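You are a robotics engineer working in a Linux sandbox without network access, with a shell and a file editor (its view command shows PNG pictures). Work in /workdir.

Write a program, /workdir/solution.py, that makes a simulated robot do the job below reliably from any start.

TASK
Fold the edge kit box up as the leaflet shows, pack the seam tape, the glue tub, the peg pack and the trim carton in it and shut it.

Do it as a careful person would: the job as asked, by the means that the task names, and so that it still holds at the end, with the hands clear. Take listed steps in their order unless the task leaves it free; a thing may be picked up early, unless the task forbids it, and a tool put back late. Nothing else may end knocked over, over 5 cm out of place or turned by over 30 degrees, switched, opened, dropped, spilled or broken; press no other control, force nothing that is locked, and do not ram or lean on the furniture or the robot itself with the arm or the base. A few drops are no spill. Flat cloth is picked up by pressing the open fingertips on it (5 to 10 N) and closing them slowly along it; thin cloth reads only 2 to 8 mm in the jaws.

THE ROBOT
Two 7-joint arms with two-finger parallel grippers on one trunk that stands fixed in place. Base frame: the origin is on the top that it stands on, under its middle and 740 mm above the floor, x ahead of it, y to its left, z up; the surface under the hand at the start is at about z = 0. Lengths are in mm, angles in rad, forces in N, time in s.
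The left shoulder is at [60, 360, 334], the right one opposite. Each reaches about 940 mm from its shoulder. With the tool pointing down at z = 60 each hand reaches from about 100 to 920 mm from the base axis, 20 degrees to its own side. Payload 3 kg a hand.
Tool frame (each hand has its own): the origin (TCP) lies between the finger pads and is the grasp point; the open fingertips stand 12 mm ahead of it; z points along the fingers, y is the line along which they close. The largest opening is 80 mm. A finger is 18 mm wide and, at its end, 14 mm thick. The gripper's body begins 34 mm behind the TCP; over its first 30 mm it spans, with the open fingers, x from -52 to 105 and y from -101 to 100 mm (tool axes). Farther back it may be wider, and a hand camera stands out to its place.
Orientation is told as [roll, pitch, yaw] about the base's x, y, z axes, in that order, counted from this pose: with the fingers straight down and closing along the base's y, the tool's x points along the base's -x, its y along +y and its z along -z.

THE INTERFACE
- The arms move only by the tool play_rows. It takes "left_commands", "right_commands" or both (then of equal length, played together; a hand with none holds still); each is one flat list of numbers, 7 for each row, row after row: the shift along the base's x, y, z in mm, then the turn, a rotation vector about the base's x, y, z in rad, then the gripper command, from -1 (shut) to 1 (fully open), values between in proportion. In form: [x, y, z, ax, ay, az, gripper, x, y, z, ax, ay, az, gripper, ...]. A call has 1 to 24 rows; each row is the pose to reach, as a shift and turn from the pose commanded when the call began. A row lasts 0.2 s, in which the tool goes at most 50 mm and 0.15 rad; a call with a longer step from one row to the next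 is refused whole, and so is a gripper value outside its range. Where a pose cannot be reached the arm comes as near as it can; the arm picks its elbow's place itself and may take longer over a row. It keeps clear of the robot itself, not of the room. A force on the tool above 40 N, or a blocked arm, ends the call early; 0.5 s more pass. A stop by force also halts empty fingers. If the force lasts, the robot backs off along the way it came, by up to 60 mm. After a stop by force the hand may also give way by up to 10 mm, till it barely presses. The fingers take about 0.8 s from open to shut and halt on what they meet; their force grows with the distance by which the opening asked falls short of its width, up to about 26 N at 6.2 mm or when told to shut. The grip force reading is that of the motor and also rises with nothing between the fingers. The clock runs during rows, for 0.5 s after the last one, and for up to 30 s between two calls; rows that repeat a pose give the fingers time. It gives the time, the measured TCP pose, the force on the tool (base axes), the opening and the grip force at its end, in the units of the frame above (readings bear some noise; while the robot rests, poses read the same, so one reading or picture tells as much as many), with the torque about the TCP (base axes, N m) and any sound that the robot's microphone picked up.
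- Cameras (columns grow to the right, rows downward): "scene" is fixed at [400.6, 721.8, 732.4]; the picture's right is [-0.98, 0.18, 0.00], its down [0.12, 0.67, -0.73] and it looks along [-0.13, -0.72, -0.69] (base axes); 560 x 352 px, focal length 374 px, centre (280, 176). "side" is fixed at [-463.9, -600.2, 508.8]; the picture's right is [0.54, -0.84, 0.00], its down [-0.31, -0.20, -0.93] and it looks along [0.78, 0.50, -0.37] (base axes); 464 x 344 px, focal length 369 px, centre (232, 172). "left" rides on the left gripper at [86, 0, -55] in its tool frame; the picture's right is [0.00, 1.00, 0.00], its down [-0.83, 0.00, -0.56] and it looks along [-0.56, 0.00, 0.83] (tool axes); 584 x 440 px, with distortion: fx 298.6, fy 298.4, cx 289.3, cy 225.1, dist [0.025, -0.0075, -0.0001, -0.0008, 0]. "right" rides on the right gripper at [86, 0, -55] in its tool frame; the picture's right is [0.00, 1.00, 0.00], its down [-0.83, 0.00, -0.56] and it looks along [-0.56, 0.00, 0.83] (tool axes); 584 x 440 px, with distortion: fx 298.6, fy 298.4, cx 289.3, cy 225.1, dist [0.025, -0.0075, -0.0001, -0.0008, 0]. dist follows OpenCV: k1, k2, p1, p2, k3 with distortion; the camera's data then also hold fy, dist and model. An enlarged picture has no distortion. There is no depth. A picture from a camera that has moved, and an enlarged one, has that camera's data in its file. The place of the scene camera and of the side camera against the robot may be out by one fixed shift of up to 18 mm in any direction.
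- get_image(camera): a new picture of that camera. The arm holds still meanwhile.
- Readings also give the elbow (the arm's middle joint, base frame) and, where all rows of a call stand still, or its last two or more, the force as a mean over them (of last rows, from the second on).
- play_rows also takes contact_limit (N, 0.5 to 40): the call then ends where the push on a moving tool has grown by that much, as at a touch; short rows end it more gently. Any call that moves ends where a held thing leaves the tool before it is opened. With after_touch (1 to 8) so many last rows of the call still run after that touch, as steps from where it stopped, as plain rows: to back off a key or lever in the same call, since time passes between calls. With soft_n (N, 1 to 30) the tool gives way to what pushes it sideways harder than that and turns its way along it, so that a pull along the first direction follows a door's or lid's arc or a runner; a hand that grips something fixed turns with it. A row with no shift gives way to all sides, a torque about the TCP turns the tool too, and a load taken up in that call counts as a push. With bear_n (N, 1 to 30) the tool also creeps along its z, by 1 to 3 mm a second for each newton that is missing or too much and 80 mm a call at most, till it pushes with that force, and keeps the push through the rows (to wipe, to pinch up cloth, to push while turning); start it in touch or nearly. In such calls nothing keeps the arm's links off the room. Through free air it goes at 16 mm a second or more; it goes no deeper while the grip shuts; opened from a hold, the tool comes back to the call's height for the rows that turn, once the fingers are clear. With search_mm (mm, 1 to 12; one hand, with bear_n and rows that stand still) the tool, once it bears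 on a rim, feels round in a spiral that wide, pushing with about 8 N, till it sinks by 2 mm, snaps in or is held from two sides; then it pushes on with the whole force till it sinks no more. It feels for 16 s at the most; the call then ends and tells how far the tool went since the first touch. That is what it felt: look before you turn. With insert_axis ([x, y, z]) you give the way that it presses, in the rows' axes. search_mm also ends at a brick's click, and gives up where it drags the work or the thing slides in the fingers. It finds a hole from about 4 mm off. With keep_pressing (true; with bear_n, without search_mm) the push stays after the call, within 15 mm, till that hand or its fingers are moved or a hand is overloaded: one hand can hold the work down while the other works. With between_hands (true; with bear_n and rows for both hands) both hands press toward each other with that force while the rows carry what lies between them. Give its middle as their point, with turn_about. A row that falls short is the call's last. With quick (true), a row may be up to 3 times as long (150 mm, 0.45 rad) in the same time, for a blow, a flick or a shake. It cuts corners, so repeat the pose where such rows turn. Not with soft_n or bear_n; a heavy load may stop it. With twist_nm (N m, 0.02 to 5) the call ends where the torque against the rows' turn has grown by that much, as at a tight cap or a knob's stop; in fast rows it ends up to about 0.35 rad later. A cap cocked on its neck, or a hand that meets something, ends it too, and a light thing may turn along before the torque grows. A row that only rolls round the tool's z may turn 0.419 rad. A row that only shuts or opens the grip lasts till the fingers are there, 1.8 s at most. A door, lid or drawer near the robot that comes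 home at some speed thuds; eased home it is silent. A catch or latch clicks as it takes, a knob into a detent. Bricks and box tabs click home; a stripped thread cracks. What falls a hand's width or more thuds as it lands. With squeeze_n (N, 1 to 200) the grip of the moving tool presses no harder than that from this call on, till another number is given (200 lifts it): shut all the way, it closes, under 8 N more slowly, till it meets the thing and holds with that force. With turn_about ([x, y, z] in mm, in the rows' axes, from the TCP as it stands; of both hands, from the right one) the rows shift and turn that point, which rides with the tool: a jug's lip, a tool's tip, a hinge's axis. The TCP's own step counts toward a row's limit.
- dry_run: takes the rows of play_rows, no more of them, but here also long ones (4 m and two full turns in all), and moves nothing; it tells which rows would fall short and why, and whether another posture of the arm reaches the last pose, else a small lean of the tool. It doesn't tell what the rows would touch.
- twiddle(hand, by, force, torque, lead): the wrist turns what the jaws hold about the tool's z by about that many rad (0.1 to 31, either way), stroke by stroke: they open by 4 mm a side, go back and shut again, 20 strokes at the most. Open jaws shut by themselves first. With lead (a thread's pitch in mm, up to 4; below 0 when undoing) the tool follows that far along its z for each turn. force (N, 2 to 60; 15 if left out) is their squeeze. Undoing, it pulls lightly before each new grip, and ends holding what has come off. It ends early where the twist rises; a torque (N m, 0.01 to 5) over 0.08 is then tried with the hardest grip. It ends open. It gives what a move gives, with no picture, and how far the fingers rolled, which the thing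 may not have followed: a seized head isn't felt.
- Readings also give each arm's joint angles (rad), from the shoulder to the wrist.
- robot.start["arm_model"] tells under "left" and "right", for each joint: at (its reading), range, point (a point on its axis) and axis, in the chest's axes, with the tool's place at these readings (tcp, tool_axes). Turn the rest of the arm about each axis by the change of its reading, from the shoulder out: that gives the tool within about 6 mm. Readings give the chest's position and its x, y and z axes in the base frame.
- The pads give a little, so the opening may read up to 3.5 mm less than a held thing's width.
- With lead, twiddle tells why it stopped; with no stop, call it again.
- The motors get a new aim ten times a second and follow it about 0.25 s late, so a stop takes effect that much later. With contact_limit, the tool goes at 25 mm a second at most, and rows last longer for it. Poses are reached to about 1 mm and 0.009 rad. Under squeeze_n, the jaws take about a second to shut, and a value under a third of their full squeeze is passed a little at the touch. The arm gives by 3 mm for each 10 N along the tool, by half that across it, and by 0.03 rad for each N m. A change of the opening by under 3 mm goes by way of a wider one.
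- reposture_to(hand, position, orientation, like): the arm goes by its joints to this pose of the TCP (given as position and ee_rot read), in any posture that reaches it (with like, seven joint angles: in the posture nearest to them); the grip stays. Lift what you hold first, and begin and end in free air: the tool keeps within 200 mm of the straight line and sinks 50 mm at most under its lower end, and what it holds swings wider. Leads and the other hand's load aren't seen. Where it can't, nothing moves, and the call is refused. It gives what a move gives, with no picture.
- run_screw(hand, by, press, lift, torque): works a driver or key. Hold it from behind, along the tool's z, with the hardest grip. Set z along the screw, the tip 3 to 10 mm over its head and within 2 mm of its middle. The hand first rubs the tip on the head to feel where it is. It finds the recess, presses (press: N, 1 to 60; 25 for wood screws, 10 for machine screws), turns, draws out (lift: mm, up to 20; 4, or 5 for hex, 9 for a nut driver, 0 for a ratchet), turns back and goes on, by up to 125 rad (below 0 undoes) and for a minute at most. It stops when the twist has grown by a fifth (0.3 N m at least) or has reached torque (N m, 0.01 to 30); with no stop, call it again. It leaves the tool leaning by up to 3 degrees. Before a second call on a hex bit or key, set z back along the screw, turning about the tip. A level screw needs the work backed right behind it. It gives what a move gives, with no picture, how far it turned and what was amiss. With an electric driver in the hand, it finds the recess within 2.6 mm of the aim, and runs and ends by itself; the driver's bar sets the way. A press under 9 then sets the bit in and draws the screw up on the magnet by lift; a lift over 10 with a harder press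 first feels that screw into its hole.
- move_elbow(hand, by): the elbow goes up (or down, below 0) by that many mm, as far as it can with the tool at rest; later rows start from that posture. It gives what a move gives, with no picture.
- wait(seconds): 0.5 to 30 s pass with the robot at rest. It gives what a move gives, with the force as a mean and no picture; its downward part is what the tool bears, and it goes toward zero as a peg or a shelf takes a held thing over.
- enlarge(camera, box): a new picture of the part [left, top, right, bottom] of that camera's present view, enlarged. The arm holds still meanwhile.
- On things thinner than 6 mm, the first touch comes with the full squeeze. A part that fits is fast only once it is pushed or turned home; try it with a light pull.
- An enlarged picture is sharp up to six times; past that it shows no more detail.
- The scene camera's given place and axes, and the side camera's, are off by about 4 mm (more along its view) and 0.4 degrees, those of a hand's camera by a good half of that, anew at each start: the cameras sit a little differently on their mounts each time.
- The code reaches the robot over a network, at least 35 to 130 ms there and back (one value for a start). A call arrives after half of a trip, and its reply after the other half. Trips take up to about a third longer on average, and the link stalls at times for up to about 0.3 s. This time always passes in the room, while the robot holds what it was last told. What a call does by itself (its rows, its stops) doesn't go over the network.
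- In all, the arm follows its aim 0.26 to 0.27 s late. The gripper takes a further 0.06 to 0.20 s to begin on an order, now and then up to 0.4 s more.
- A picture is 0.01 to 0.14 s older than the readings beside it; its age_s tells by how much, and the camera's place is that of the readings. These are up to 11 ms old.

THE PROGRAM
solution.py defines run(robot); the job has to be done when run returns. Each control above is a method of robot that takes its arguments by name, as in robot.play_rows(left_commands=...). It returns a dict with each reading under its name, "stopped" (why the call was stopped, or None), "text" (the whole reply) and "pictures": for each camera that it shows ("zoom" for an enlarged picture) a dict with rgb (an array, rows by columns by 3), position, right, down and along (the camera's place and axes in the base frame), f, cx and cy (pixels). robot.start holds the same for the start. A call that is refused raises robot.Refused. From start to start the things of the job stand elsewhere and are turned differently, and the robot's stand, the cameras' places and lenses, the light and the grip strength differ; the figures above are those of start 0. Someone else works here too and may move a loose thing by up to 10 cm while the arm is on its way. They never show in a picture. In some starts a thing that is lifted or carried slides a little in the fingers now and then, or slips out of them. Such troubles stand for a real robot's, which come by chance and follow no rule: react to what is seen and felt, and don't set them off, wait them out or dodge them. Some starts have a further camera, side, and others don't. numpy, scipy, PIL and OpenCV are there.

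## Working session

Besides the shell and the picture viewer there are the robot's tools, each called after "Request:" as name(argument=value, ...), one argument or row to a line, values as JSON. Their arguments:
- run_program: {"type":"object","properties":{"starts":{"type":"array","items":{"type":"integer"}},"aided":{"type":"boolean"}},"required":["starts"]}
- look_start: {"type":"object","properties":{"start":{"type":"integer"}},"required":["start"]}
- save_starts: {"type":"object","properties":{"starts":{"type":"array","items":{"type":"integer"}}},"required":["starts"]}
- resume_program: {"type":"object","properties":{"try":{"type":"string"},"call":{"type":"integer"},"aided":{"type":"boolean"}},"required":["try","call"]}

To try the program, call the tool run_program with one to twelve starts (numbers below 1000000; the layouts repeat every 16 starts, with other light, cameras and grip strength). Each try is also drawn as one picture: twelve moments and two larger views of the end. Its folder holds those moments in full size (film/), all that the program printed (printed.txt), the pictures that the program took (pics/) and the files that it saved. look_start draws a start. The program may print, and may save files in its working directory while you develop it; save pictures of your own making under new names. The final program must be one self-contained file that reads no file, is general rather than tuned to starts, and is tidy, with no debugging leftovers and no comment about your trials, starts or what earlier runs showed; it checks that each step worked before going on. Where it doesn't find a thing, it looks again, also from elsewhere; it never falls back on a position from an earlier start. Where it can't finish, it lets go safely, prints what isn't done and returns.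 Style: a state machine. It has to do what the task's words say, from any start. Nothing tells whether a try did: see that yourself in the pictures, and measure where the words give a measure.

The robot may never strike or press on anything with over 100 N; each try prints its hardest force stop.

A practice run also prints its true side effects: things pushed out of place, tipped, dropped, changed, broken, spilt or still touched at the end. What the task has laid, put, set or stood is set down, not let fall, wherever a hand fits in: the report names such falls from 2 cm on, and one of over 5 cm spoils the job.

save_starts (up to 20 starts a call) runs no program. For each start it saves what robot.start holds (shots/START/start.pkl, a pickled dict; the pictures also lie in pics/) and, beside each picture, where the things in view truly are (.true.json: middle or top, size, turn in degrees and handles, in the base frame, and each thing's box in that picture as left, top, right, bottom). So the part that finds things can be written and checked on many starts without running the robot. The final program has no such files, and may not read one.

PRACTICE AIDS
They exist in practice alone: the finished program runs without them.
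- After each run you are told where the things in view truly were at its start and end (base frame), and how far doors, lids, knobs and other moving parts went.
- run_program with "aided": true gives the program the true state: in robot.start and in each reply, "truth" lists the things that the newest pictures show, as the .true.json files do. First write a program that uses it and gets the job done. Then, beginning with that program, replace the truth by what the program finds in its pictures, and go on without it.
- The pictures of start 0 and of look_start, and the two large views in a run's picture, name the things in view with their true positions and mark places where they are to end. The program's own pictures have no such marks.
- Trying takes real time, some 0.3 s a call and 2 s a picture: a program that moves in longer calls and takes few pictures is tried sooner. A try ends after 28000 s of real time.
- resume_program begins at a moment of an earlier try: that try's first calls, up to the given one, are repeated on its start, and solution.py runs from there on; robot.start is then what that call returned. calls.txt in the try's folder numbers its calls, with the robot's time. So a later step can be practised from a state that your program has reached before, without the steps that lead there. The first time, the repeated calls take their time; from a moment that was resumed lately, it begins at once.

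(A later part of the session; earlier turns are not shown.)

Request:
run_program(
  starts=[208,209,210,211,212,214,215,216,218,222,220,223],
  aided=true,
)

```text
start 208: the program ran to its end; ended at 250 s after 161 calls; force stops 0; side effects: none; picture: runs/078_start208/film.png
truly, at the start (base frame, mm): edge kit box middle [216.0, 85.0, 2.0], turned 27.0 degrees; seam tape middle [191.0, -189.0, 10.0], turned -6.0 degrees; edge kit box inside top [215.0, 87.0, 3.0], turned 27.0 degrees; glue tub middle [266.0, -281.0, 12.0], turned -82.0 degrees; peg pack middle [83.0, -235.0, 11.0], turned 92.0 degrees; trim carton middle [406.0, -227.0, 10.0], turned 148.0 degrees; fabric bolt middle [464.0, -480.0, 20.0], turned -89.0 degrees; box leaflet middle [580.0, 83.0, 133.0], turned -99.0 degrees; edge kit box right front ear middle [363.0, 40.0, 2.0], turned to -0.0 degrees (shut 90.0, open 0.0)
truly, at the end (base frame, mm): edge kit box middle [216.0, 85.0, 2.0], turned 27.0 degrees; seam tape middle [358.0, -296.0, 10.0], turned 0.0 degrees; edge kit box inside top [215.0, 87.0, 3.0], turned 27.0 degrees; glue tub middle [451.0, -374.0, 12.0], turned -97.0 degrees; peg pack middle [83.0, -235.0, 11.0], turned 92.0 degrees; trim carton middle [372.0, -368.0, 10.0], turned 90.0 degrees; edge kit box right side middle [315.0, 135.0, 2.0], turned to 0.0 degrees (shut 90.0, open 0.0); edge kit box right back ear middle [267.0, 230.0, 2.0], turned to 0.0 degrees (shut 90.0, open 0.0); edge kit box inner wall middle [289.0, -59.0, 2.0], turned to 0.0 degrees (shut 90.0, open 0.0); edge kit box wall top middle [276.0, -34.0, 2.0], turned to -0.0 degrees (shut 90.0, open 0.0); edge kit box right front ear middle [363.0, 40.0, 2.0], turned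 to -0.0 degrees (shut 90.0, open 0.0); edge kit box back wall middle [167.0, 180.0, 2.0], turned to -0.0 degrees (shut 90.0, open 0.0); edge kit box front wall middle [264.0, -10.0, 2.0], turned to -0.0 degrees (shut 90.0, open 0.0); edge kit box right lid wing middle [210.0, 318.0, 2.0], turned to 0.0 degrees (shut 90.0, open 0.0); edge kit box left front ear middle [165.0, -61.0, 2.0], turned to -0.0 degrees (shut 90.0, open 0.0); box leaflet middle [580.0, 83.0, 133.0], turned -99.0 degrees
truly, parts that move: edge kit box right front ear turns from 90 (shut) to 0 (open) degrees: -0 at the start, -0 to -0 on the way, -0 at the end; edge kit box right side turns from 90 (shut) to 0 (open) degrees: 0 at the start, 0 to 0 on the way, 0 at the end; edge kit box right back ear turns from 90 (shut) to 0 (open) degrees: 0 at the start, 0 to 0 on the way, 0 at the end; edge kit box front wall turns from 90 (shut) to 0 (open) degrees: -0 at the start, -0 to -0 on the way, -0 at the end; edge kit box wall top turns from 90 (shut) to 0 (open) degrees: -0 at the start, -0 to -0 on the way, -0 at the end; edge kit box back wall turns from 90 (shut) to 0 (open) degrees: -0 at the start, -0 to -0 on the way, -0 at the end; edge kit box inner wall turns from 90 (shut) to 0 (open) degrees: 0 at the start, 0 to 0 on the way, 0 at the end; edge kit box right lid wing turns from 90 (shut) to 0 (open) degrees: 0 at the start, 0 to 0 on the way, 0 at the end
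Could not clear the table: a finger came down on something beside the glue tub.
Could not clear the table: stopped in row 6 (right hand): the held thing left the tool; the commanded pose is now the measured one.
Could not clear the table: stopped in row 10 (right hand): the held thing left the tool; the commanded pose is now the measured one.
Could not clear the table: stopped in row 14 (right hand): the held thing left the tool; the commanded pose is now the measured one.
Not done: clear the table, fold up the left side, fold up the right side, turn in the right front ear, turn in the left front ear, roll and lock the front wall, turn in the back ears, crease the flap, crease the left wing, crease the right wing, lift the lid, raise the back wall, pack the seam tape, pack the glue tub, pack the peg pack, pack the trim carton, shut the lid.

start 209: the program ran to its end; ended at 1032 s after 493 calls; force stops 0; side effects: none; picture: runs/078_start209/film.png
truly, at the start (base frame, mm): edge kit box middle [246.0, -175.0, 2.0], turned 19.0 degrees; seam tape middle [248.0, -511.0, 10.0], turned 173.0 degrees; edge kit box inside top [245.0, -173.0, 3.0], turned 19.0 degrees; glue tub middle [141.0, -576.0, 12.0], turned -8.0 degrees; peg pack middle [412.0, -487.0, 11.0], turned 135.0 degrees; trim carton middle [255.0, -629.0, 10.0], turned 100.0 degrees; box leaflet middle [570.0, -217.0, 133.0], turned -91.0 degrees; edge kit box inner wall middle [299.0, -328.0, 2.0], turned to 0.0 degrees (shut 90.0, open 0.0); edge kit box wall top middle [290.0, -302.0, 2.0], turned to -0.0 degrees (shut 90.0, open 0.0); edge kit box front wall middle [280.0, -275.0, 2.0], turned to -0.0 degrees (shut 90.0, open 0.0); edge kit box right front ear middle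 [386.0, -240.0, 2.0], turned to -0.0 degrees (shut 90.0, open 0.0); edge kit box left front ear middle [176.0, -313.0, 2.0], turned to -0.0 degrees (shut 90.0, open 0.0); edge kit box right side middle [351.0, -138.0, 2.0], turned to 0.0 degrees (shut 90.0, open 0.0); edge kit box left side middle [141.0, -211.0, 2.0], turned to 0.0 degrees (shut 90.0, open 0.0); edge kit box right back ear middle [316.0, -39.0, 2.0], turned to 0.0 degrees (shut 90.0, open 0.0); edge kit box back wall middle [211.0, -75.0, 2.0], turned to -0.0 degrees (shut 90.0, open 0.0)
truly, at the end (base frame, mm): edge kit box middle [318.0, -63.0, 2.0], turned -9.0 degrees; seam tape middle [375.0, -23.0, 13.0], turned 171.0 degrees; edge kit box inside top [319.0, -61.0, 3.0], turned -9.0 degrees; glue tub middle [302.0, -11.0, 15.0], turned -18.0 degrees; peg pack middle [264.0, -77.0, 14.0], turned 81.0 degrees; trim carton middle [333.0, -89.0, 13.0], turned 81.0 degrees; edge kit box wall top middle [306.0, -140.0, 50.0], turned to 91.2 degrees (shut 90.0, open 0.0); edge kit box front wall middle [306.0, -144.0, 26.0], turned to 89.4 degrees (shut 90.0, open 0.0); edge kit box lid flap middle [308.0, -132.0, 27.0], turned to 86.0 degrees (shut 90.0, open 0.0); edge kit box inner wall middle [307.0, -137.0, 26.0], turned to 87.9 degrees (shut 90.0, open 0.0); edge kit box lid middle [319.0, -56.0, 49.0], turned to 93.7 degrees (shut 90.0, open 0.0); edge kit box right front ear middle [363.0, -149.0, 26.0], turned to 89.6 degrees (shut 90.0, open 0.0); edge kit box left front ear middle [250.0, -132.0, 25.0], turned to 89.6 degrees (shut 90.0, open 0.0); edge kit box right lid wing middle [400.0, -71.0, 30.0], turned to 89.5 degrees (shut 90.0, open 0.0); edge kit box right side middle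 [404.0, -76.0, 26.0], turned to 89.8 degrees (shut 90.0, open 0.0); edge kit box left lid wing middle [238.0, -46.0, 30.0], turned to 90.8 degrees (shut 90.0, open 0.0)
truly, parts that move: edge kit box inner wall turns from 90 (shut) to 0 (open) degrees: 0 at the start, 0 to 109.3 on the way, 87.9 at the end; edge kit box wall top turns from 90 (shut) to 0 (open) degrees: -0 at the start, -0 to 97.5 on the way, 91.2 at the end; edge kit box front wall turns from 90 (shut) to 0 (open) degrees: -0 at the start, -0 to 90.5 on the way, 89.4 at the end; edge kit box right front ear turns from 90 (shut) to 0 (open) degrees: -0 at the start, -37 to 142.3 on the way, 89.6 at the end; edge kit box left front ear turns from 90 (shut) to 0 (open) degrees: -0 at the start, -28.9 to 141.6 on the way, 89.6 at the end; edge kit box right side turns from 90 (shut) to 0 (open) degrees: 0 at the start, 0 to 148.9 on the way, 89.8 at the end; edge kit box left side turns from 90 (shut) to 0 (open) degrees: 0 at the start, 0 to 147 on the way, 91.3 at the end; edge kit box right back ear turns from 90 (shut) to 0 (open) degrees: 0 at the start, -37 to 158.3 on the way, 91.8 at the end
The box is folded, packed and shut.

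start 210: the program ran to its end; ended at 1296 s after 636 calls; force stops 0; side effects: none; picture: runs/078_start210/film.png
truly, at the start (base frame, mm): edge kit box middle [215.0, 113.0, 2.0], turned -25.0 degrees; seam tape middle [340.0, -171.0, 10.0], turned -112.0 degrees; edge kit box inside top [215.0, 114.0, 3.0], turned -25.0 degrees; glue tub middle [84.0, -198.0, 12.0], turned -74.0 degrees; peg pack middle [410.0, -301.0, 11.0], turned -171.0 degrees; trim carton middle [230.0, -270.0, 10.0], turned -180.0 degrees; box leaflet middle [577.0, 42.0, 133.0], turned -88.0 degrees; fabric bolt middle [464.0, -480.0, 20.0], turned -89.0 degrees; edge kit box right back ear middle [359.0, 163.0, 2.0], turned to 0.0 degrees (shut 90.0, open 0.0); edge kit box right side middle [316.0, 67.0, 2.0], turned to 0.0 degrees (shut 90.0, open 0.0); edge kit box right lid wing middle [394.0, 262.0, 2.0], turned to 0.0 degrees (shut 90.0, open 0.0); edge kit box right front ear middle [271.0, -31.0, 2.0], turned to -0.0 degrees (shut 90.0, open 0.0)
truly, at the end (base frame, mm): edge kit box middle [316.0, -62.0, 2.0], turned -8.0 degrees; seam tape middle [372.0, -25.0, 13.0], turned -98.0 degrees; edge kit box inside top [316.0, -61.0, 3.0], turned -8.0 degrees; glue tub middle [299.0, -10.0, 15.0], turned -81.0 degrees; peg pack middle [264.0, -75.0, 14.0], turned -98.0 degrees; trim carton middle [332.0, -89.0, 13.0], turned -98.0 degrees; edge kit box wall top middle [305.0, -140.0, 51.0], turned to 90.3 degrees (shut 90.0, open 0.0); edge kit box front wall middle [305.0, -143.0, 26.0], turned to 89.4 degrees (shut 90.0, open 0.0); edge kit box inner wall middle [306.0, -136.0, 26.0], turned to 88.8 degrees (shut 90.0, open 0.0); edge kit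 box lid flap middle [306.0, -132.0, 26.0], turned to 85.6 degrees (shut 90.0, open 0.0); edge kit box right front ear middle [362.0, -148.0, 26.0], turned to 89.6 degrees (shut 90.0, open 0.0); edge kit box lid middle [317.0, -55.0, 48.0], turned to 94.1 degrees (shut 90.0, open 0.0); edge kit box left front ear middle [249.0, -132.0, 25.0], turned to 89.6 degrees (shut 90.0, open 0.0); edge kit box right lid wing middle [398.0, -69.0, 29.0], turned to 89.5 degrees (shut 90.0, open 0.0); edge kit box right side middle [402.0, -74.0, 26.0], turned to 89.5 degrees (shut 90.0, open 0.0); edge kit box left lid wing middle [236.0, -47.0, 29.0], turned to 89.8 degrees (shut 90.0, open 0.0)
truly, parts that move: edge kit box right back ear turns from 90 (shut) to 0 (open) degrees: 0 at the start, -39.6 to 158.9 on the way, 92 at the end; edge kit box right side turns from 90 (shut) to 0 (open) degrees: 0 at the start, 0 to 149.6 on the way, 89.5 at the end; edge kit box right lid wing turns from 90 (shut) to 0 (open) degrees: 0 at the start, 0 to 156.1 on the way, 89.5 at the end; edge kit box right front ear turns from 90 (shut) to 0 (open) degrees: -0 at the start, -39.6 to 142.3 on the way, 89.6 at the end; edge kit box back wall turns from 90 (shut) to 0 (open) degrees: -0 at the start, -0.6 to 90.6 on the way, 87.6 at the end; edge kit box lid turns from 90 (shut) to 0 (open) degrees: 0 at the start, -0.3 to 94.1 on the way, 94.1 at the end; edge kit box lid flap turns from 90 (shut) to 0 (open) degrees: 0 at the start, 0 to 108.4 on the way, 85.6 at the end; edge kit box left back ear turns from 90 (shut) to 0 (open) degrees: 0 at the start, -30 to 157.6 on the way, 89.5 at the end
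Could not clear the table: the glue tub is not between the fingers.
Could not roll and lock the front wall: the inner wall does not close up to the front wall.
The box is folded, packed and shut.

start 211: the program ran to its end; ended at 276 s after 177 calls; force stops 0; side effects: none; picture: runs/078_start211/film.png
truly, at the start (base frame, mm): edge kit box middle [210.0, 135.0, 2.0], turned 2.0 degrees; seam tape middle [400.0, -66.0, 10.0], turned -66.0 degrees; edge kit box inside top [210.0, 136.0, 3.0], turned 2.0 degrees; glue tub middle [193.0, -132.0, 12.0], turned -114.0 degrees; peg pack middle [88.0, -177.0, 11.0], turned -46.0 degrees; trim carton middle [286.0, -130.0, 10.0], turned 150.0 degrees; box leaflet middle [596.0, 262.0, 133.0], turned -84.0 degrees; fabric bolt middle [464.0, -380.0, 20.0], turned -89.0 degrees; edge kit box right side middle [321.0, 139.0, 2.0], turned to 0.0 degrees (shut 90.0, open 0.0); edge kit box right front ear middle [325.0, 31.0, 2.0], turned to -0.0 degrees (shut 90.0, open 0.0); edge kit box right back ear middle [318.0, 244.0, 2.0], turned to 0.0 degrees (shut 90.0, open 0.0)
truly, at the end (base frame, mm): edge kit box middle [210.0, 135.0, 2.0], turned 2.0 degrees; seam tape middle [456.0, -272.0, 10.0], turned -66.0 degrees; edge kit box inside top [210.0, 136.0, 3.0], turned 2.0 degrees; glue tub middle [493.0, -187.0, 12.0], turned -115.0 degrees; peg pack middle [129.0, -225.0, 11.0], turned -47.0 degrees; trim carton middle [536.0, -258.0, 10.0], turned 90.0 degrees; edge kit box right side middle [321.0, 139.0, 2.0], turned to 0.0 degrees (shut 90.0, open 0.0); edge kit box right back ear middle [318.0, 244.0, 2.0], turned to 0.0 degrees (shut 90.0, open 0.0); edge kit box back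 wall middle [207.0, 241.0, 2.0], turned to -0.0 degrees (shut 90.0, open 0.0); edge kit box right front ear middle [325.0, 31.0, 2.0], turned to -0.0 degrees (shut 90.0, open 0.0); edge kit box inner wall middle [216.0, -27.0, 2.0], turned to 0.0 degrees (shut 90.0, open 0.0); edge kit box front wall middle [214.0, 29.0, 2.0], turned to -0.0 degrees (shut 90.0, open 0.0); edge kit box right lid wing middle [304.0, 349.0, 2.0], turned to 0.0 degrees (shut 90.0, open 0.0); edge kit box wall top middle [215.0, 1.0, 2.0], turned to -0.0 degrees (shut 90.0, open 0.0); edge kit box lid middle [203.0, 342.0, 2.0], turned to 0.0 degrees (shut 90.0, open 0.0); edge kit box left side middle [99.0, 131.0, 2.0], turned to 0.0 degrees (shut 90.0, open 0.0)
truly, parts that move: edge kit box right side turns from 90 (shut) to 0 (open) degrees: 0 at the start, 0 to 0 on the way, 0 at the end; edge kit box right front ear turns from 90 (shut) to 0 (open) degrees: -0 at the start, -0 to -0 on the way, -0 at the end; edge kit box right back ear turns from 90 (shut) to 0 (open) degrees: 0 at the start, 0 to 0 on the way, 0 at the end; edge kit box back wall turns from 90 (shut) to 0 (open) degrees: -0 at the start, -0 to -0 on the way, -0 at the end; edge kit box right lid wing turns from 90 (shut) to 0 (open) degrees: 0 at the start, 0 to 0 on the way, 0 at the end; edge kit box front wall turns from 90 (shut) to 0 (open) degrees: -0 at the start, -0 to -0 on the way, -0 at the end; edge kit box wall top turns from 90 (shut) to 0 (open) degrees: -0 at the start, -0 to -0 on the way, -0 at the end; edge kit box inner wall turns from 90 (shut) to 0 (open) degrees: 0 at the start, 0 to 0 on the way, 0 at the end
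Could not clear the table: the peg pack is not between the fingers.
Could not clear the table: a pose is out of reach.
Could not clear the table: a pose is out of reach.
Could not clear the table: a pose is out of reach.
Not done: clear the table, fold up the left side, fold up the right side, turn in the right front ear, turn in the left front ear, roll and lock the front wall, turn in the back ears, crease the flap, crease the left wing, crease the right wing, lift the lid, raise the back wall, pack the seam tape, pack the glue tub, pack the peg pack, pack the trim carton, shut the lid.

start 212: the program ran to its end; ended at 1122 s after 571 calls; force stops 0; side effects: none; picture: runs/078_start212/film.png
truly, at the start (base frame, mm): edge kit box middle [268.0, 132.0, 2.0], turned 17.0 degrees; seam tape middle [101.0, -47.0, 10.0], turned -33.0 degrees; edge kit box inside top [268.0, 134.0, 3.0], turned 17.0 degrees; glue tub middle [421.0, -131.0, 12.0], turned -4.0 degrees; peg pack middle [264.0, -192.0, 11.0], turned -54.0 degrees; trim carton middle [110.0, -186.0, 10.0], turned -32.0 degrees; box leaflet middle [546.0, 258.0, 133.0], turned -84.0 degrees; fabric bolt middle [414.0, -380.0, 20.0], turned -89.0 degrees; edge kit box right side middle [374.0, 166.0, 2.0], turned to 0.0 degrees (shut 90.0, open 0.0); edge kit box right front ear middle [407.0, 63.0, 2.0], turned to -0.0 degrees (shut 90.0, open 0.0); edge kit box right back ear middle [343.0, 267.0, 2.0], turned to 0.0 degrees (shut 90.0, open 0.0); edge kit box inner wall middle [317.0, -22.0, 2.0], turned to 0.0 degrees (shut 90.0, open 0.0); edge kit box wall top middle [309.0, 4.0, 2.0], turned to -0.0 degrees (shut 90.0, open 0.0)
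truly, at the end (base frame, mm): edge kit box middle [314.0, -65.0, 2.0], turned -9.0 degrees; seam tape middle [373.0, -25.0, 13.0], turned -37.0 degrees; edge kit box inside top [314.0, -63.0, 3.0], turned -9.0 degrees; glue tub middle [299.0, -12.0, 15.0], turned -14.0 degrees; peg pack middle [261.0, -76.0, 14.0], turned -100.0 degrees; trim carton middle [328.0, -91.0, 13.0], turned -100.0 degrees; edge kit box wall top middle [301.0, -142.0, 51.0], turned to 90.5 degrees (shut 90.0, open 0.0); edge kit box front wall middle [301.0, -146.0, 26.0], turned to 89.4 degrees (shut 90.0, open 0.0); edge kit box inner wall middle [302.0, -139.0, 26.0], turned to 88.7 degrees (shut 90.0, open 0.0); edge kit box lid flap middle [303.0, -134.0, 26.0], turned to 85.4 degrees (shut 90.0, open 0.0); edge kit box right front ear middle [358.0, -152.0, 26.0], turned to 89.6 degrees (shut 90.0, open 0.0); edge kit box lid middle [315.0, -58.0, 48.0], turned to 94.3 degrees (shut 90.0, open 0.0); edge kit box left front ear middle [245.0, -133.0, 26.0], turned to 89.6 degrees (shut 90.0, open 0.0); edge kit box right lid wing middle [396.0, -74.0, 29.0], turned to 89.8 degrees (shut 90.0, open 0.0); edge kit box right side middle [399.0, -79.0, 26.0], turned to 89.8 degrees (shut 90.0, open 0.0); edge kit box left lid wing middle [234.0, -47.0, 29.0], turned to 90.5 degrees (shut 90.0, open 0.0)
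truly, parts that move: edge kit box right side turns from 90 (shut) to 0 (open) degrees: 0 at the start, 0 to 147.6 on the way, 89.8 at the end; edge kit box right front ear turns from 90 (shut) to 0 (open) degrees: -0 at the start, -31.4 to 143.2 on the way, 89.6 at the end; edge kit box right back ear turns from 90 (shut) to 0 (open) degrees: 0 at the start, -31.4 to 158.7 on the way, 89.8 at the end; edge kit box inner wall turns from 90 (shut) to 0 (open) degrees: 0 at the start, 0 to 108.5 on the way, 88.7 at the end; edge kit box wall top turns from 90 (shut) to 0 (open) degrees: -0 at the start, -0 to 97.4 on the way, 90.5 at the end; edge kit box front wall turns from 90 (shut) to 0 (open) degrees: -0 at the start, -0 to 90.1 on the way, 89.4 at the end; edge kit box back wall turns from 90 (shut) to 0 (open) degrees: -0 at the start, -0.5 to 90.5 on the way, 87.5 at the end; edge kit box right lid wing turns from 90 (shut) to 0 (open) degrees: 0 at the start, 0 to 156.1 on the way, 89.8 at the end
The box is folded, packed and shut.

start 214: the program ran to its end; ended at 1090 s after 545 calls; force stops 0; side effects: none; picture: runs/078_start214/film.png
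truly, at the start (base frame, mm): edge kit box middle [248.0, -240.0, 2.0], turned 24.0 degrees; seam tape middle [192.0, -581.0, 10.0], turned 39.0 degrees; edge kit box inside top [247.0, -238.0, 3.0], turned 24.0 degrees; glue tub middle [450.0, -432.0, 12.0], turned -145.0 degrees; peg pack middle [79.0, -573.0, 11.0], turned -171.0 degrees; trim carton middle [317.0, -471.0, 10.0], turned -146.0 degrees; box leaflet middle [600.0, -224.0, 133.0], turned -91.0 degrees; edge kit box right side middle [350.0, -195.0, 2.0], turned to 0.0 degrees (shut 90.0, open 0.0); edge kit box right back ear middle [307.0, -98.0, 2.0], turned to 0.0 degrees (shut 90.0, open 0.0); edge kit box right front ear middle [393.0, -293.0, 2.0], turned to -0.0 degrees (shut 90.0, open 0.0); edge kit box right lid wing middle [255.0, -6.0, 2.0], turned to 0.0 degrees (shut 90.0, open 0.0)
truly, at the end (base frame, mm): edge kit box middle [316.0, -61.0, 2.0], turned -9.0 degrees; seam tape middle [374.0, -25.0, 13.0], turned 20.0 degrees; edge kit box inside top [316.0, -60.0, 3.0], turned -9.0 degrees; glue tub middle [301.0, -10.0, 15.0], turned -109.0 degrees; peg pack middle [263.0, -75.0, 14.0], turned -100.0 degrees; trim carton middle [330.0, -87.0, 13.0], turned -99.0 degrees; edge kit box wall top middle [303.0, -139.0, 51.0], turned to 90.1 degrees (shut 90.0, open 0.0); edge kit box front wall middle [303.0, -142.0, 26.0], turned to 89.4 degrees (shut 90.0, open 0.0); edge kit box inner wall middle [304.0, -135.0, 26.0], turned to 89.1 degrees (shut 90.0, open 0.0); edge kit box lid flap middle [305.0, -131.0, 26.0], turned to 85.7 degrees (shut 90.0, open 0.0); edge kit box right front ear middle [360.0, -148.0, 26.0], turned to 89.6 degrees (shut 90.0, open 0.0); edge kit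 box lid middle [317.0, -54.0, 48.0], turned to 94.0 degrees (shut 90.0, open 0.0); edge kit box left front ear middle [247.0, -129.0, 25.0], turned to 89.6 degrees (shut 90.0, open 0.0); edge kit box right lid wing middle [398.0, -71.0, 30.0], turned to 89.4 degrees (shut 90.0, open 0.0); edge kit box right side middle [402.0, -76.0, 26.0], turned to 89.8 degrees (shut 90.0, open 0.0); edge kit box left lid wing middle [236.0, -44.0, 30.0], turned to 88.9 degrees (shut 90.0, open 0.0)
truly, parts that move: edge kit box right side turns from 90 (shut) to 0 (open) degrees: 0 at the start, 0 to 147.4 on the way, 89.8 at the end; edge kit box right back ear turns from 90 (shut) to 0 (open) degrees: 0 at the start, -30.4 to 158.9 on the way, 91.5 at the end; edge kit box right front ear turns from 90 (shut) to 0 (open) degrees: -0 at the start, -30.5 to 139.8 on the way, 89.6 at the end; edge kit box right lid wing turns from 90 (shut) to 0 (open) degrees: 0 at the start, 0 to 153.8 on the way, 89.4 at the end; edge kit box front wall turns from 90 (shut) to 0 (open) degrees: -0 at the start, -0 to 89.8 on the way, 89.4 at the end; edge kit box wall top turns from 90 (shut) to 0 (open) degrees: -0 at the start, -0 to 97.4 on the way, 90.1 at the end; edge kit box inner wall turns from 90 (shut) to 0 (open) degrees: 0 at the start, 0 to 105.1 on the way, 89.1 at the end; edge kit box left front ear turns from 90 (shut) to 0 (open) degrees: -0 at the start, -37.2 to 141.4 on the way, 89.6 at the end
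The box is folded, packed and shut.

start 215: the program ran to its end; ended at 1174 s after 604 calls; force stops 0; side effects: none; picture: runs/078_start215/film.png
truly, at the start (base frame, mm): edge kit box middle [325.0, 174.0, 2.0], turned 36.0 degrees; seam tape middle [364.0, -192.0, 10.0], turned -130.0 degrees; edge kit box inside top [324.0, 175.0, 3.0], turned 36.0 degrees; glue tub middle [245.0, -118.0, 12.0], turned 60.0 degrees; peg pack middle [118.0, -54.0, 11.0], turned 159.0 degrees; trim carton middle [212.0, -17.0, 10.0], turned 72.0 degrees; box leaflet middle [608.0, 180.0, 133.0], turned -90.0 degrees; fabric bolt middle [464.0, -380.0, 20.0], turned -89.0 degrees; edge kit box right front ear middle [478.0, 153.0, 2.0], turned to -0.0 degrees (shut 90.0, open 0.0); edge kit box right side middle [414.0, 240.0, 2.0], turned to 0.0 degrees (shut 90.0, open 0.0); edge kit box inner wall middle [420.0, 44.0, 2.0], turned to 0.0 degrees (shut 90.0, open 0.0); edge kit box wall top middle [404.0, 66.0, 2.0], turned to -0.0 degrees (shut 90.0, open 0.0); edge kit box front wall middle [388.0, 88.0, 2.0], turned to -0.0 degrees (shut 90.0, open 0.0); edge kit box right back ear middle [351.0, 325.0, 2.0], turned to 0.0 degrees (shut 90.0, open 0.0)
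truly, at the end (base frame, mm): edge kit box middle [314.0, -64.0, 2.0], turned -9.0 degrees; edge kit box inside top [314.0, -62.0, 3.0], turned -9.0 degrees; glue tub middle [298.0, -12.0, 15.0], turned 53.0 degrees; peg pack middle [261.0, -77.0, 14.0], turned 81.0 degrees; trim carton middle [328.0, -90.0, 13.0], turned 81.0 degrees; edge kit box wall top middle [301.0, -141.0, 51.0], turned to 90.9 degrees (shut 90.0, open 0.0); edge kit box front wall middle [301.0, -145.0, 26.0], turned to 89.4 degrees (shut 90.0, open 0.0); edge kit box inner wall middle [302.0, -138.0, 26.0], turned to 88.3 degrees (shut 90.0, open 0.0); edge kit box lid flap middle [302.0, -133.0, 25.0], turned to 85.3 degrees (shut 90.0, open 0.0); edge kit box right front ear middle [358.0, -151.0, 26.0], turned to 89.6 degrees (shut 90.0, open 0.0); edge kit box lid middle [315.0, -57.0, 48.0], turned to 94.4 degrees (shut 90.0, open 0.0); edge kit box left front ear middle [245.0, -132.0, 26.0], turned to 89.6 degrees (shut 90.0, open 0.0); edge kit box right lid wing middle [395.0, -73.0, 29.0], turned to 90.1 degrees (shut 90.0, open 0.0); edge kit box right side middle [399.0, -78.0, 26.0], turned to 89.6 degrees (shut 90.0, open 0.0); edge kit box left lid wing middle [234.0, -46.0, 29.0], turned to 90.6 degrees (shut 90.0, open 0.0); edge kit box left side middle [229.0, -50.0, 26.0], turned to 90.1 degrees (shut 90.0, open 0.0)
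truly, parts that move: edge kit box right front ear turns from 90 (shut) to 0 (open) degrees: -0 at the start, -28.6 to 140.8 on the way, 89.6 at the end; edge kit box right side turns from 90 (shut) to 0 (open) degrees: 0 at the start, 0 to 147 on the way, 89.6 at the end; edge kit box inner wall turns from 90 (shut) to 0 (open) degrees: 0 at the start, 0 to 108.4 on the way, 88.3 at the end; edge kit box wall top turns from 90 (shut) to 0 (open) degrees: -0 at the start, -0 to 97.3 on the way, 90.9 at the end; edge kit box front wall turns from 90 (shut) to 0 (open) degrees: -0 at the start, -0 to 90.5 on the way, 89.4 at the end; edge kit box right back ear turns from 90 (shut) to 0 (open) degrees: 0 at the start, -28.5 to 158.7 on the way, 91.1 at the end; edge kit box left front ear turns from 90 (shut) to 0 (open) degrees: -0 at the start, -32.2 to 140.6 on the way, 89.6 at the end; edge kit box left side turns from 90 (shut) to 0 (open) degrees: 0 at the start, 0 to 147.8 on the way, 90.1 at the end
Could not clear the table: stopped in row 6 (right hand): the held thing left the tool; the commanded pose is now the measured one.
Could not clear the table: stopped in row 10 (right hand): the held thing left the tool; the commanded pose is now the measured one.
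Could not pack the trim carton: stopped in row 14 (right hand): the held thing left the tool; the commanded pose is now the measured one.
The box is folded, packed and shut.

start 216: the program ran to its end; ended at 1250 s after 614 calls; force stops 0; side effects: none; picture: runs/078_start216/film.png
truly, at the start (base frame, mm): edge kit box middle [211.0, 160.0, 2.0], turned 6.0 degrees; seam tape middle [334.0, -270.0, 10.0], turned -30.0 degrees; edge kit box inside top [210.0, 161.0, 3.0], turned 6.0 degrees; glue tub middle [98.0, -51.0, 12.0], turned 179.0 degrees; peg pack middle [213.0, -150.0, 11.0], turned 180.0 degrees; trim carton middle [59.0, -200.0, 10.0], turned -179.0 degrees; box leaflet middle [567.0, 170.0, 133.0], turned -90.0 degrees; fabric bolt middle [414.0, -430.0, 20.0], turned -89.0 degrees; edge kit box right side middle [321.0, 172.0, 2.0], turned to 0.0 degrees (shut 90.0, open 0.0)
truly, at the end (base frame, mm): edge kit box middle [317.0, -60.0, 2.0], turned -8.0 degrees; seam tape middle [373.0, -21.0, 13.0], turned -47.0 degrees; glue tub middle [302.0, -7.0, 15.0], turned 166.0 degrees; trim carton middle [332.0, -85.0, 13.0], turned -98.0 degrees; edge kit box wall top middle [306.0, -137.0, 51.0], turned to 90.7 degrees (shut 90.0, open 0.0); edge kit box lid flap middle [307.0, -129.0, 29.0], turned to 86.7 degrees (shut 90.0, open 0.0); edge kit box front wall middle [305.0, -141.0, 26.0], turned to 89.4 degrees (shut 90.0, open 0.0); edge kit box inner wall middle [306.0, -134.0, 26.0], turned to 88.5 degrees (shut 90.0, open 0.0); edge kit box lid middle [318.0, -53.0, 50.0], turned to 92.9 degrees (shut 90.0, open 0.0); edge kit box right front ear middle [362.0, -146.0, 26.0], turned to 89.6 degrees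 (shut 90.0, open 0.0); edge kit box left front ear middle [249.0, -129.0, 25.0], turned to 89.6 degrees (shut 90.0, open 0.0); edge kit box right lid wing middle [398.0, -67.0, 31.0], turned to 89.9 degrees (shut 90.0, open 0.0); edge kit box right side middle [403.0, -72.0, 26.0], turned to 89.5 degrees (shut 90.0, open 0.0); edge kit box left side middle [232.0, -48.0, 26.0], turned to 91.4 degrees (shut 90.0, open 0.0); edge kit box back wall middle [328.0, 22.0, 26.0], turned to 87.4 degrees (shut 90.0, open 0.0); edge kit box left back ear middle [270.0, 26.0, 25.0], turned to 89.5 degrees (shut 90.0, open 0.0)
truly, parts that move: edge kit box right side turns from 90 (shut) to 0 (open) degrees: 0 at the start, 0 to 148.9 on the way, 89.5 at the end; edge kit box right front ear turns from 90 (shut) to 0 (open) degrees: -0 at the start, -36.9 to 143.6 on the way, 89.6 at the end; edge kit box right back ear turns from 90 (shut) to 0 (open) degrees: 0 at the start, -36.9 to 158.4 on the way, 91.2 at the end; edge kit box front wall turns from 90 (shut) to 0 (open) degrees: -0 at the start, -0 to 90.9 on the way, 89.4 at the end; edge kit box wall top turns from 90 (shut) to 0 (open) degrees: -0 at the start, -0.7 to 97.5 on the way, 90.7 at the end; edge kit box inner wall turns from 90 (shut) to 0 (open) degrees: 0 at the start, -0.5 to 108.3 on the way, 88.5 at the end; edge kit box back wall turns from 90 (shut) to 0 (open) degrees: -0 at the start, -0.5 to 90.6 on the way, 87.4 at the end; edge kit box right lid wing turns from 90 (shut) to 0 (open) degrees: 0 at the start, 0 to 157.2 on the way, 89.9 at the end
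Could not roll and lock the front wall: the inner wall does not close up to the front wall.
The box is folded, packed and shut.

start 218: the program ran to its end; ended at 1125 s after 578 calls; force stops 0; side effects: none; picture: runs/078_start218/film.png
truly, at the start (base frame, mm): edge kit box middle [215.0, 172.0, 2.0], turned -2.0 degrees; seam tape middle [43.0, -121.0, 10.0], turned 37.0 degrees; edge kit box inside top [215.0, 174.0, 3.0], turned -2.0 degrees; glue tub middle [254.0, -109.0, 12.0], turned -107.0 degrees; peg pack middle [298.0, -269.0, 11.0], turned -113.0 degrees; trim carton middle [3.0, -223.0, 10.0], turned 152.0 degrees; box leaflet middle [520.0, 246.0, 133.0], turned -80.0 degrees; fabric bolt middle [414.0, -430.0, 20.0], turned -89.0 degrees; edge kit box right side middle [326.0, 169.0, 2.0], turned to 0.0 degrees (shut 90.0, open 0.0); edge kit box right back ear middle [329.0, 275.0, 2.0], turned to 0.0 degrees (shut 90.0, open 0.0); edge kit box right front ear middle [322.0, 61.0, 2.0], turned to -0.0 degrees (shut 90.0, open 0.0)
truly, at the end (base frame, mm): edge kit box middle [316.0, -66.0, 2.0], turned -9.0 degrees; seam tape middle [370.0, -31.0, 13.0], turned 21.0 degrees; edge kit box inside top [316.0, -64.0, 3.0], turned -9.0 degrees; glue tub middle [300.0, -13.0, 15.0], turned -131.0 degrees; peg pack middle [262.0, -79.0, 14.0], turned -99.0 degrees; trim carton middle [329.0, -91.0, 13.0], turned 81.0 degrees; edge kit box wall top middle [303.0, -143.0, 51.0], turned to 90.5 degrees (shut 90.0, open 0.0); edge kit box front wall middle [303.0, -146.0, 26.0], turned to 89.4 degrees (shut 90.0, open 0.0); edge kit box inner wall middle [304.0, -139.0, 26.0], turned to 88.7 degrees (shut 90.0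, open 0.0); edge kit box lid flap middle [304.0, -135.0, 24.0], turned to 84.9 degrees (shut 90.0, open 0.0); edge kit box right front ear middle [360.0, -152.0, 26.0], turned to 89.6 degrees (shut 90.0, open 0.0); edge kit box lid middle [317.0, -59.0, 47.0], turned to 94.7 degrees (shut 90.0, open 0.0); edge kit box left front ear middle [247.0, -134.0, 26.0], turned to 89.6 degrees (shut 90.0, open 0.0); edge kit box right lid wing middle [397.0, -74.0, 28.0], turned to 89.7 degrees (shut 90.0, open 0.0); edge kit box right side middle [401.0, -79.0, 26.0], turned to 89.7 degrees (shut 90.0, open 0.0); edge kit box left lid wing middle [235.0, -48.0, 28.0], turned to 89.0 degrees (shut 90.0, open 0.0)
truly, parts that move: edge kit box right side turns from 90 (shut) to 0 (open) degrees: 0 at the start, 0 to 147.9 on the way, 89.7 at the end; edge kit box right back ear turns from 90 (shut) to 0 (open) degrees: 0 at the start, -32.7 to 158.1 on the way, 91.5 at the end; edge kit box right front ear turns from 90 (shut) to 0 (open) degrees: -0 at the start, -32.7 to 140.6 on the way, 89.6 at the end; edge kit box front wall turns from 90 (shut) to 0 (open) degrees: -0 at the start, -0 to 90.4 on the way, 89.4 at the end; edge kit box wall top turns from 90 (shut) to 0 (open) degrees: -0 at the start, -0 to 97.5 on the way, 90.5 at the end; edge kit box back wall turns from 90 (shut) to 0 (open) degrees: -0 at the start, -0.7 to 90.5 on the way, 87.6 at the end; edge kit box inner wall turns from 90 (shut) to 0 (open) degrees: 0 at the start, 0 to 107.2 on the way, 88.7 at the end; edge kit box right lid wing turns from 90 (shut) to 0 (open) degrees: 0 at the start, 0 to 155.8 on the way, 89.7 at the end
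Could not turn in the left front ear: the box is not where it was.
The box is folded, packed and shut.

start 222: the program ran to its end; ended at 1260 s after 630 calls; force stops 4, the hardest at 41 N; side effects: none; picture: runs/078_start222/film.png
truly, at the start (base frame, mm): edge kit box middle [241.0, 88.0, 2.0], turned 13.0 degrees; seam tape middle [176.0, -234.0, 10.0], turned -162.0 degrees; edge kit box inside top [241.0, 89.0, 3.0], turned 13.0 degrees; glue tub middle [141.0, -135.0, 12.0], turned 59.0 degrees; peg pack middle [297.0, -173.0, 11.0], turned -134.0 degrees; trim carton middle [427.0, -149.0, 10.0], turned 99.0 degrees; fabric bolt middle [464.0, -380.0, 20.0], turned -89.0 degrees; box leaflet middle [572.0, 236.0, 133.0], turned -95.0 degrees; edge kit box right front ear middle [374.0, 8.0, 2.0], turned to -0.0 degrees (shut 90.0, open 0.0); edge kit box right side middle [350.0, 113.0, 2.0], turned to 0.0 degrees (shut 90.0, open 0.0)
truly, at the end (base frame, mm): edge kit box middle [315.0, -63.0, 2.0], turned -9.0 degrees; seam tape middle [371.0, -28.0, 13.0], turned -166.0 degrees; edge kit box inside top [315.0, -61.0, 3.0], turned -9.0 degrees; glue tub middle [299.0, -14.0, 15.0], turned 53.0 degrees; peg pack middle [262.0, -75.0, 14.0], turned -100.0 degrees; trim carton middle [330.0, -88.0, 13.0], turned 80.0 degrees; edge kit box lid flap middle [327.0, 18.0, 200.0], turned to 60.4 degrees (shut 90.0, open 0.0); edge kit box lid middle [331.0, 42.0, 116.0], turned to 44.4 degrees (shut 90.0, open 0.0); edge kit box left lid wing middle [247.0, 36.0, 117.0], turned to 88.7 degrees (shut 90.0, open 0.0); edge kit box wall top middle [303.0, -140.0, 51.0], turned to 90.4 degrees (shut 90.0, open 0.0);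 edge kit box right lid wing middle [410.0, 11.0, 117.0], turned to 87.7 degrees (shut 90.0, open 0.0); edge kit box front wall middle [302.0, -144.0, 26.0], turned to 89.4 degrees (shut 90.0, open 0.0); edge kit box inner wall middle [303.0, -137.0, 26.0], turned to 88.8 degrees (shut 90.0, open 0.0); edge kit box right front ear middle [359.0, -149.0, 26.0], turned to 89.6 degrees (shut 90.0, open 0.0); edge kit box left front ear middle [246.0, -132.0, 26.0], turned to 89.6 degrees (shut 90.0, open 0.0); edge kit box right side middle [400.0, -76.0, 26.0], turned to 90.1 degrees (shut 90.0, open 0.0)
truly, parts that move: edge kit box right front ear turns from 90 (shut) to 0 (open) degrees: -0 at the start, -42.1 to 143.7 on the way, 89.6 at the end; edge kit box right side turns from 90 (shut) to 0 (open) degrees: 0 at the start, 0 to 150.2 on the way, 90.1 at the end; edge kit box right back ear turns from 90 (shut) to 0 (open) degrees: 0 at the start, -42.1 to 156 on the way, 90.6 at the end; edge kit box back wall turns from 90 (shut) to 0 (open) degrees: -0 at the start, -0.7 to 90.5 on the way, 62.4 at the end; edge kit box right lid wing turns from 90 (shut) to 0 (open) degrees: 0 at the start, 0 to 156.4 on the way, 87.7 at the end; edge kit box front wall turns from 90 (shut) to 0 (open) degrees: -0 at the start, -0 to 90.5 on the way, 89.4 at the end; edge kit box wall top turns from 90 (shut) to 0 (open) degrees: -0 at the start, -0 to 97.3 on the way, 90.4 at the end; edge kit box inner wall turns from 90 (shut) to 0 (open) degrees: 0 at the start, 0 to 108.3 on the way, 88.8 at the end
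Could not pack the trim carton: stopped in row 9 (right hand): the held thing left the tool; the commanded pose is now the measured one.
Could not shut the lid: stopped in row 3 (right hand): the force on the tool passed its limit at 40 N (the readings are from after the stop); the commanded pose is now the measured one.
Could not shut the lid: stopped in row 5 (left hand): the force on the tool passed its limit at 40 N (the readings are from after the stop); the commanded pose is now the measured one.
Could not shut the lid: stopped in row 5 (left hand): the force on the tool passed its limit at 41 N (the readings are from after the stop); the commanded pose is now the measured one.
Could not shut the lid: stopped in row 5 (left hand): the force on the tool passed its limit at 41 N (the readings are from after the stop); the commanded pose is now the measured one.
Not done: shut the lid.

start 220: the program ran to its end; ended at 1236 s after 629 calls; force stops 0; side effects: none; picture: runs/078_start220/film.png
truly, at the start (base frame, mm): edge kit box middle [260.0, 119.0, 2.0], turned 7.0 degrees; seam tape middle [296.0, -119.0, 10.0], turned 83.0 degrees; edge kit box inside top [260.0, 121.0, 3.0], turned 7.0 degrees; glue tub middle [201.0, -141.0, 12.0], turned -148.0 degrees; peg pack middle [296.0, -269.0, 11.0], turned 31.0 degrees; trim carton middle [390.0, -175.0, 10.0], turned -171.0 degrees; box leaflet middle [572.0, 102.0, 133.0], turned -87.0 degrees; fabric bolt middle [464.0, -430.0, 20.0], turned -89.0 degrees; edge kit box right side middle [371.0, 132.0, 2.0], turned to 0.0 degrees (shut 90.0, open 0.0); edge kit box right front ear middle [383.0, 26.0, 2.0], turned to -0.0 degrees (shut 90.0, open 0.0)
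truly, at the end (base frame, mm): edge kit box middle [314.0, -61.0, 2.0], turned -9.0 degrees; seam tape middle [371.0, -20.0, 13.0], turned 51.0 degrees; edge kit box inside top [315.0, -59.0, 3.0], turned -9.0 degrees; glue tub middle [299.0, -9.0, 15.0], turned 179.0 degrees; peg pack middle [261.0, -73.0, 14.0], turned 81.0 degrees; trim carton middle [329.0, -85.0, 13.0], turned -99.0 degrees; edge kit box wall top middle [302.0, -138.0, 51.0], turned to 89.5 degrees (shut 90.0, open 0.0); edge kit box front wall middle [301.0, -142.0, 26.0], turned to 89.4 degrees (shut 90.0, open 0.0); edge kit box inner wall middle [303.0, -135.0, 26.0], turned to 89.7 degrees (shut 90.0, open 0.0); edge kit box lid flap middle [303.0, -130.0, 26.0], turned to 85.7 degrees (shut 90.0, open 0.0); edge kit box right front ear middle [359.0, -147.0, 26.0], turned to 89.6 degrees (shut 90.0, open 0.0); edge kit box lid middle [315.0, -54.0, 48.0], turned to 94.0 degrees (shut 90.0, open 0.0); edge kit box left front ear middle [246.0, -129.0, 25.0], turned to 89.6 degrees (shut 90.0, open 0.0); edge kit box right lid wing middle [396.0, -69.0, 29.0], turned to 89.7 degrees (shut 90.0, open 0.0); edge kit box right side middle [400.0, -74.0, 26.0], turned to 89.8 degrees (shut 90.0, open 0.0); edge kit box left lid wing middle [234.0, -44.0, 29.0], turned to 89.9 degrees (shut 90.0, open 0.0)
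truly, parts that move: edge kit box right side turns from 90 (shut) to 0 (open) degrees: 0 at the start, 0 to 148.5 on the way, 89.8 at the end; edge kit box right front ear turns from 90 (shut) to 0 (open) degrees: -0 at the start, -35.4 to 143 on the way, 89.6 at the end; edge kit box right back ear turns from 90 (shut) to 0 (open) degrees: 0 at the start, -35.3 to 158.9 on the way, 90.9 at the end; edge kit box back wall turns from 90 (shut) to 0 (open) degrees: -0 at the start, -0.6 to 90.5 on the way, 87.5 at the end; edge kit box front wall turns from 90 (shut) to 0 (open) degrees: -0 at the start, -0 to 90.9 on the way, 89.4 at the end; edge kit box right lid wing turns from 90 (shut) to 0 (open) degrees: 0 at the start, 0 to 156.2 on the way, 89.7 at the end; edge kit box wall top turns from 90 (shut) to 0 (open) degrees: -0 at the start, -0.7 to 97.4 on the way, 89.5 at the end; edge kit box inner wall turns from 90 (shut) to 0 (open) degrees: 0 at the start, -0.4 to 108.2 on the way, 89.7 at the end
Could not roll and lock the front wall: the inner wall does not close up to the front wall.
Could not pack the glue tub: stopped in row 9 (right hand): the held thing left the tool; the commanded pose is now the measured one.
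The box is folded, packed and shut.

start 223: the program ran to its end; ended at 1120 s after 572 calls; force stops 0; side effects: none; picture: runs/078_start223/film.png
truly, at the start (base frame, mm): edge kit box middle [322.0, 178.0, 2.0], turned 14.0 degrees; seam tape middle [213.0, -56.0, 10.0], turned -52.0 degrees; edge kit box inside top [322.0, 179.0, 3.0], turned 14.0 degrees; glue tub middle [260.0, -336.0, 12.0], turned -139.0 degrees; peg pack middle [398.0, -298.0, 11.0], turned 68.0 degrees; trim carton middle [288.0, -187.0, 10.0], turned -101.0 degrees; box leaflet middle [597.0, 165.0, 133.0], turned -92.0 degrees; edge kit box right front ear middle [457.0, 101.0, 2.0], turned to -0.0 degrees (shut 90.0, open 0.0); fabric bolt middle [464.0, -480.0, 20.0], turned -89.0 degrees; edge kit box right side middle [430.0, 205.0, 2.0], turned to 0.0 degrees (shut 90.0, open 0.0); edge kit box inner wall middle [363.0, 21.0, 2.0], turned to 0.0 degrees (shut 90.0, open 0.0); edge kit box wall top middle [356.0, 48.0, 2.0], turned to -0.0 degrees (shut 90.0, open 0.0); edge kit box front wall middle [349.0, 75.0, 2.0], turned to -0.0 degrees (shut 90.0, open 0.0); edge kit box right back ear middle [404.0, 308.0, 2.0], turned to 0.0 degrees (shut 90.0, open 0.0); edge kit box left front ear middle [242.0, 46.0, 2.0], turned to -0.0 degrees (shut 90.0, open 0.0)
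truly, at the end (base frame, mm): edge kit box middle [318.0, -64.0, 2.0], turned -9.0 degrees; seam tape middle [376.0, -24.0, 13.0], turned -53.0 degrees; edge kit box inside top [319.0, -62.0, 3.0], turned -9.0 degrees; glue tub middle [304.0, -11.0, 15.0], turned -148.0 degrees; peg pack middle [266.0, -75.0, 14.0], turned 80.0 degrees; trim carton middle [334.0, -89.0, 13.0], turned -99.0 degrees; edge kit box wall top middle [306.0, -141.0, 51.0], turned to 90.4 degrees (shut 90.0, open 0.0); edge kit box front wall middle [305.0, -145.0, 26.0], turned to 89.4 degrees (shut 90.0, open 0.0); edge kit box inner wall middle [306.0, -137.0, 26.0], turned to 88.7 degrees (shut 90.0, open 0.0); edge kit box lid flap middle [307.0, -133.0, 26.0], turned to 85.7 degrees (shut 90.0, open 0.0); edge kit box lid middle [320.0, -57.0, 48.0], turned to 94.0 degrees (shut 90.0, open 0.0); edge kit box right front ear middle [362.0, -150.0, 26.0], turned to 89.6 degrees (shut 90.0, open 0.0); edge kit box left front ear middle [249.0, -132.0, 26.0], turned to 89.6 degrees (shut 90.0, open 0.0); edge kit box right lid wing middle [400.0, -73.0, 29.0], turned to 89.7 degrees (shut 90.0, open 0.0); edge kit box right side middle [404.0, -78.0, 26.0], turned to 89.7 degrees (shut 90.0, open 0.0); edge kit box left lid wing middle [238.0, -46.0, 29.0], turned to 90.4 degrees (shut 90.0, open 0.0)
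truly, parts that move: edge kit box right front ear turns from 90 (shut) to 0 (open) degrees: -0 at the start, -31.9 to 144.3 on the way, 89.6 at the end; edge kit box right side turns from 90 (shut) to 0 (open) degrees: 0 at the start, 0 to 147.7 on the way, 89.7 at the end; edge kit box inner wall turns from 90 (shut) to 0 (open) degrees: 0 at the start, 0 to 108 on the way, 88.7 at the end; edge kit box wall top turns from 90 (shut) to 0 (open) degrees: -0 at the start, -0 to 97.5 on the way, 90.4 at the end; edge kit box front wall turns from 90 (shut) to 0 (open) degrees: -0 at the start, -0 to 90.5 on the way, 89.4 at the end; edge kit box right back ear turns from 90 (shut) to 0 (open) degrees: 0 at the start, -31.8 to 160.9 on the way, 90.7 at the end; edge kit box left front ear turns from 90 (shut) to 0 (open) degrees: -0 at the start, -27.9 to 139.3 on the way, 89.6 at the end; edge kit box back wall turns from 90 (shut) to 0 (open) degrees: -0 at the start, -0.4 to 90.5 on the way, 87.5 at the end
Could not clear the table: the seam tape is not between the fingers.
The box is folded, packed and shut.
```

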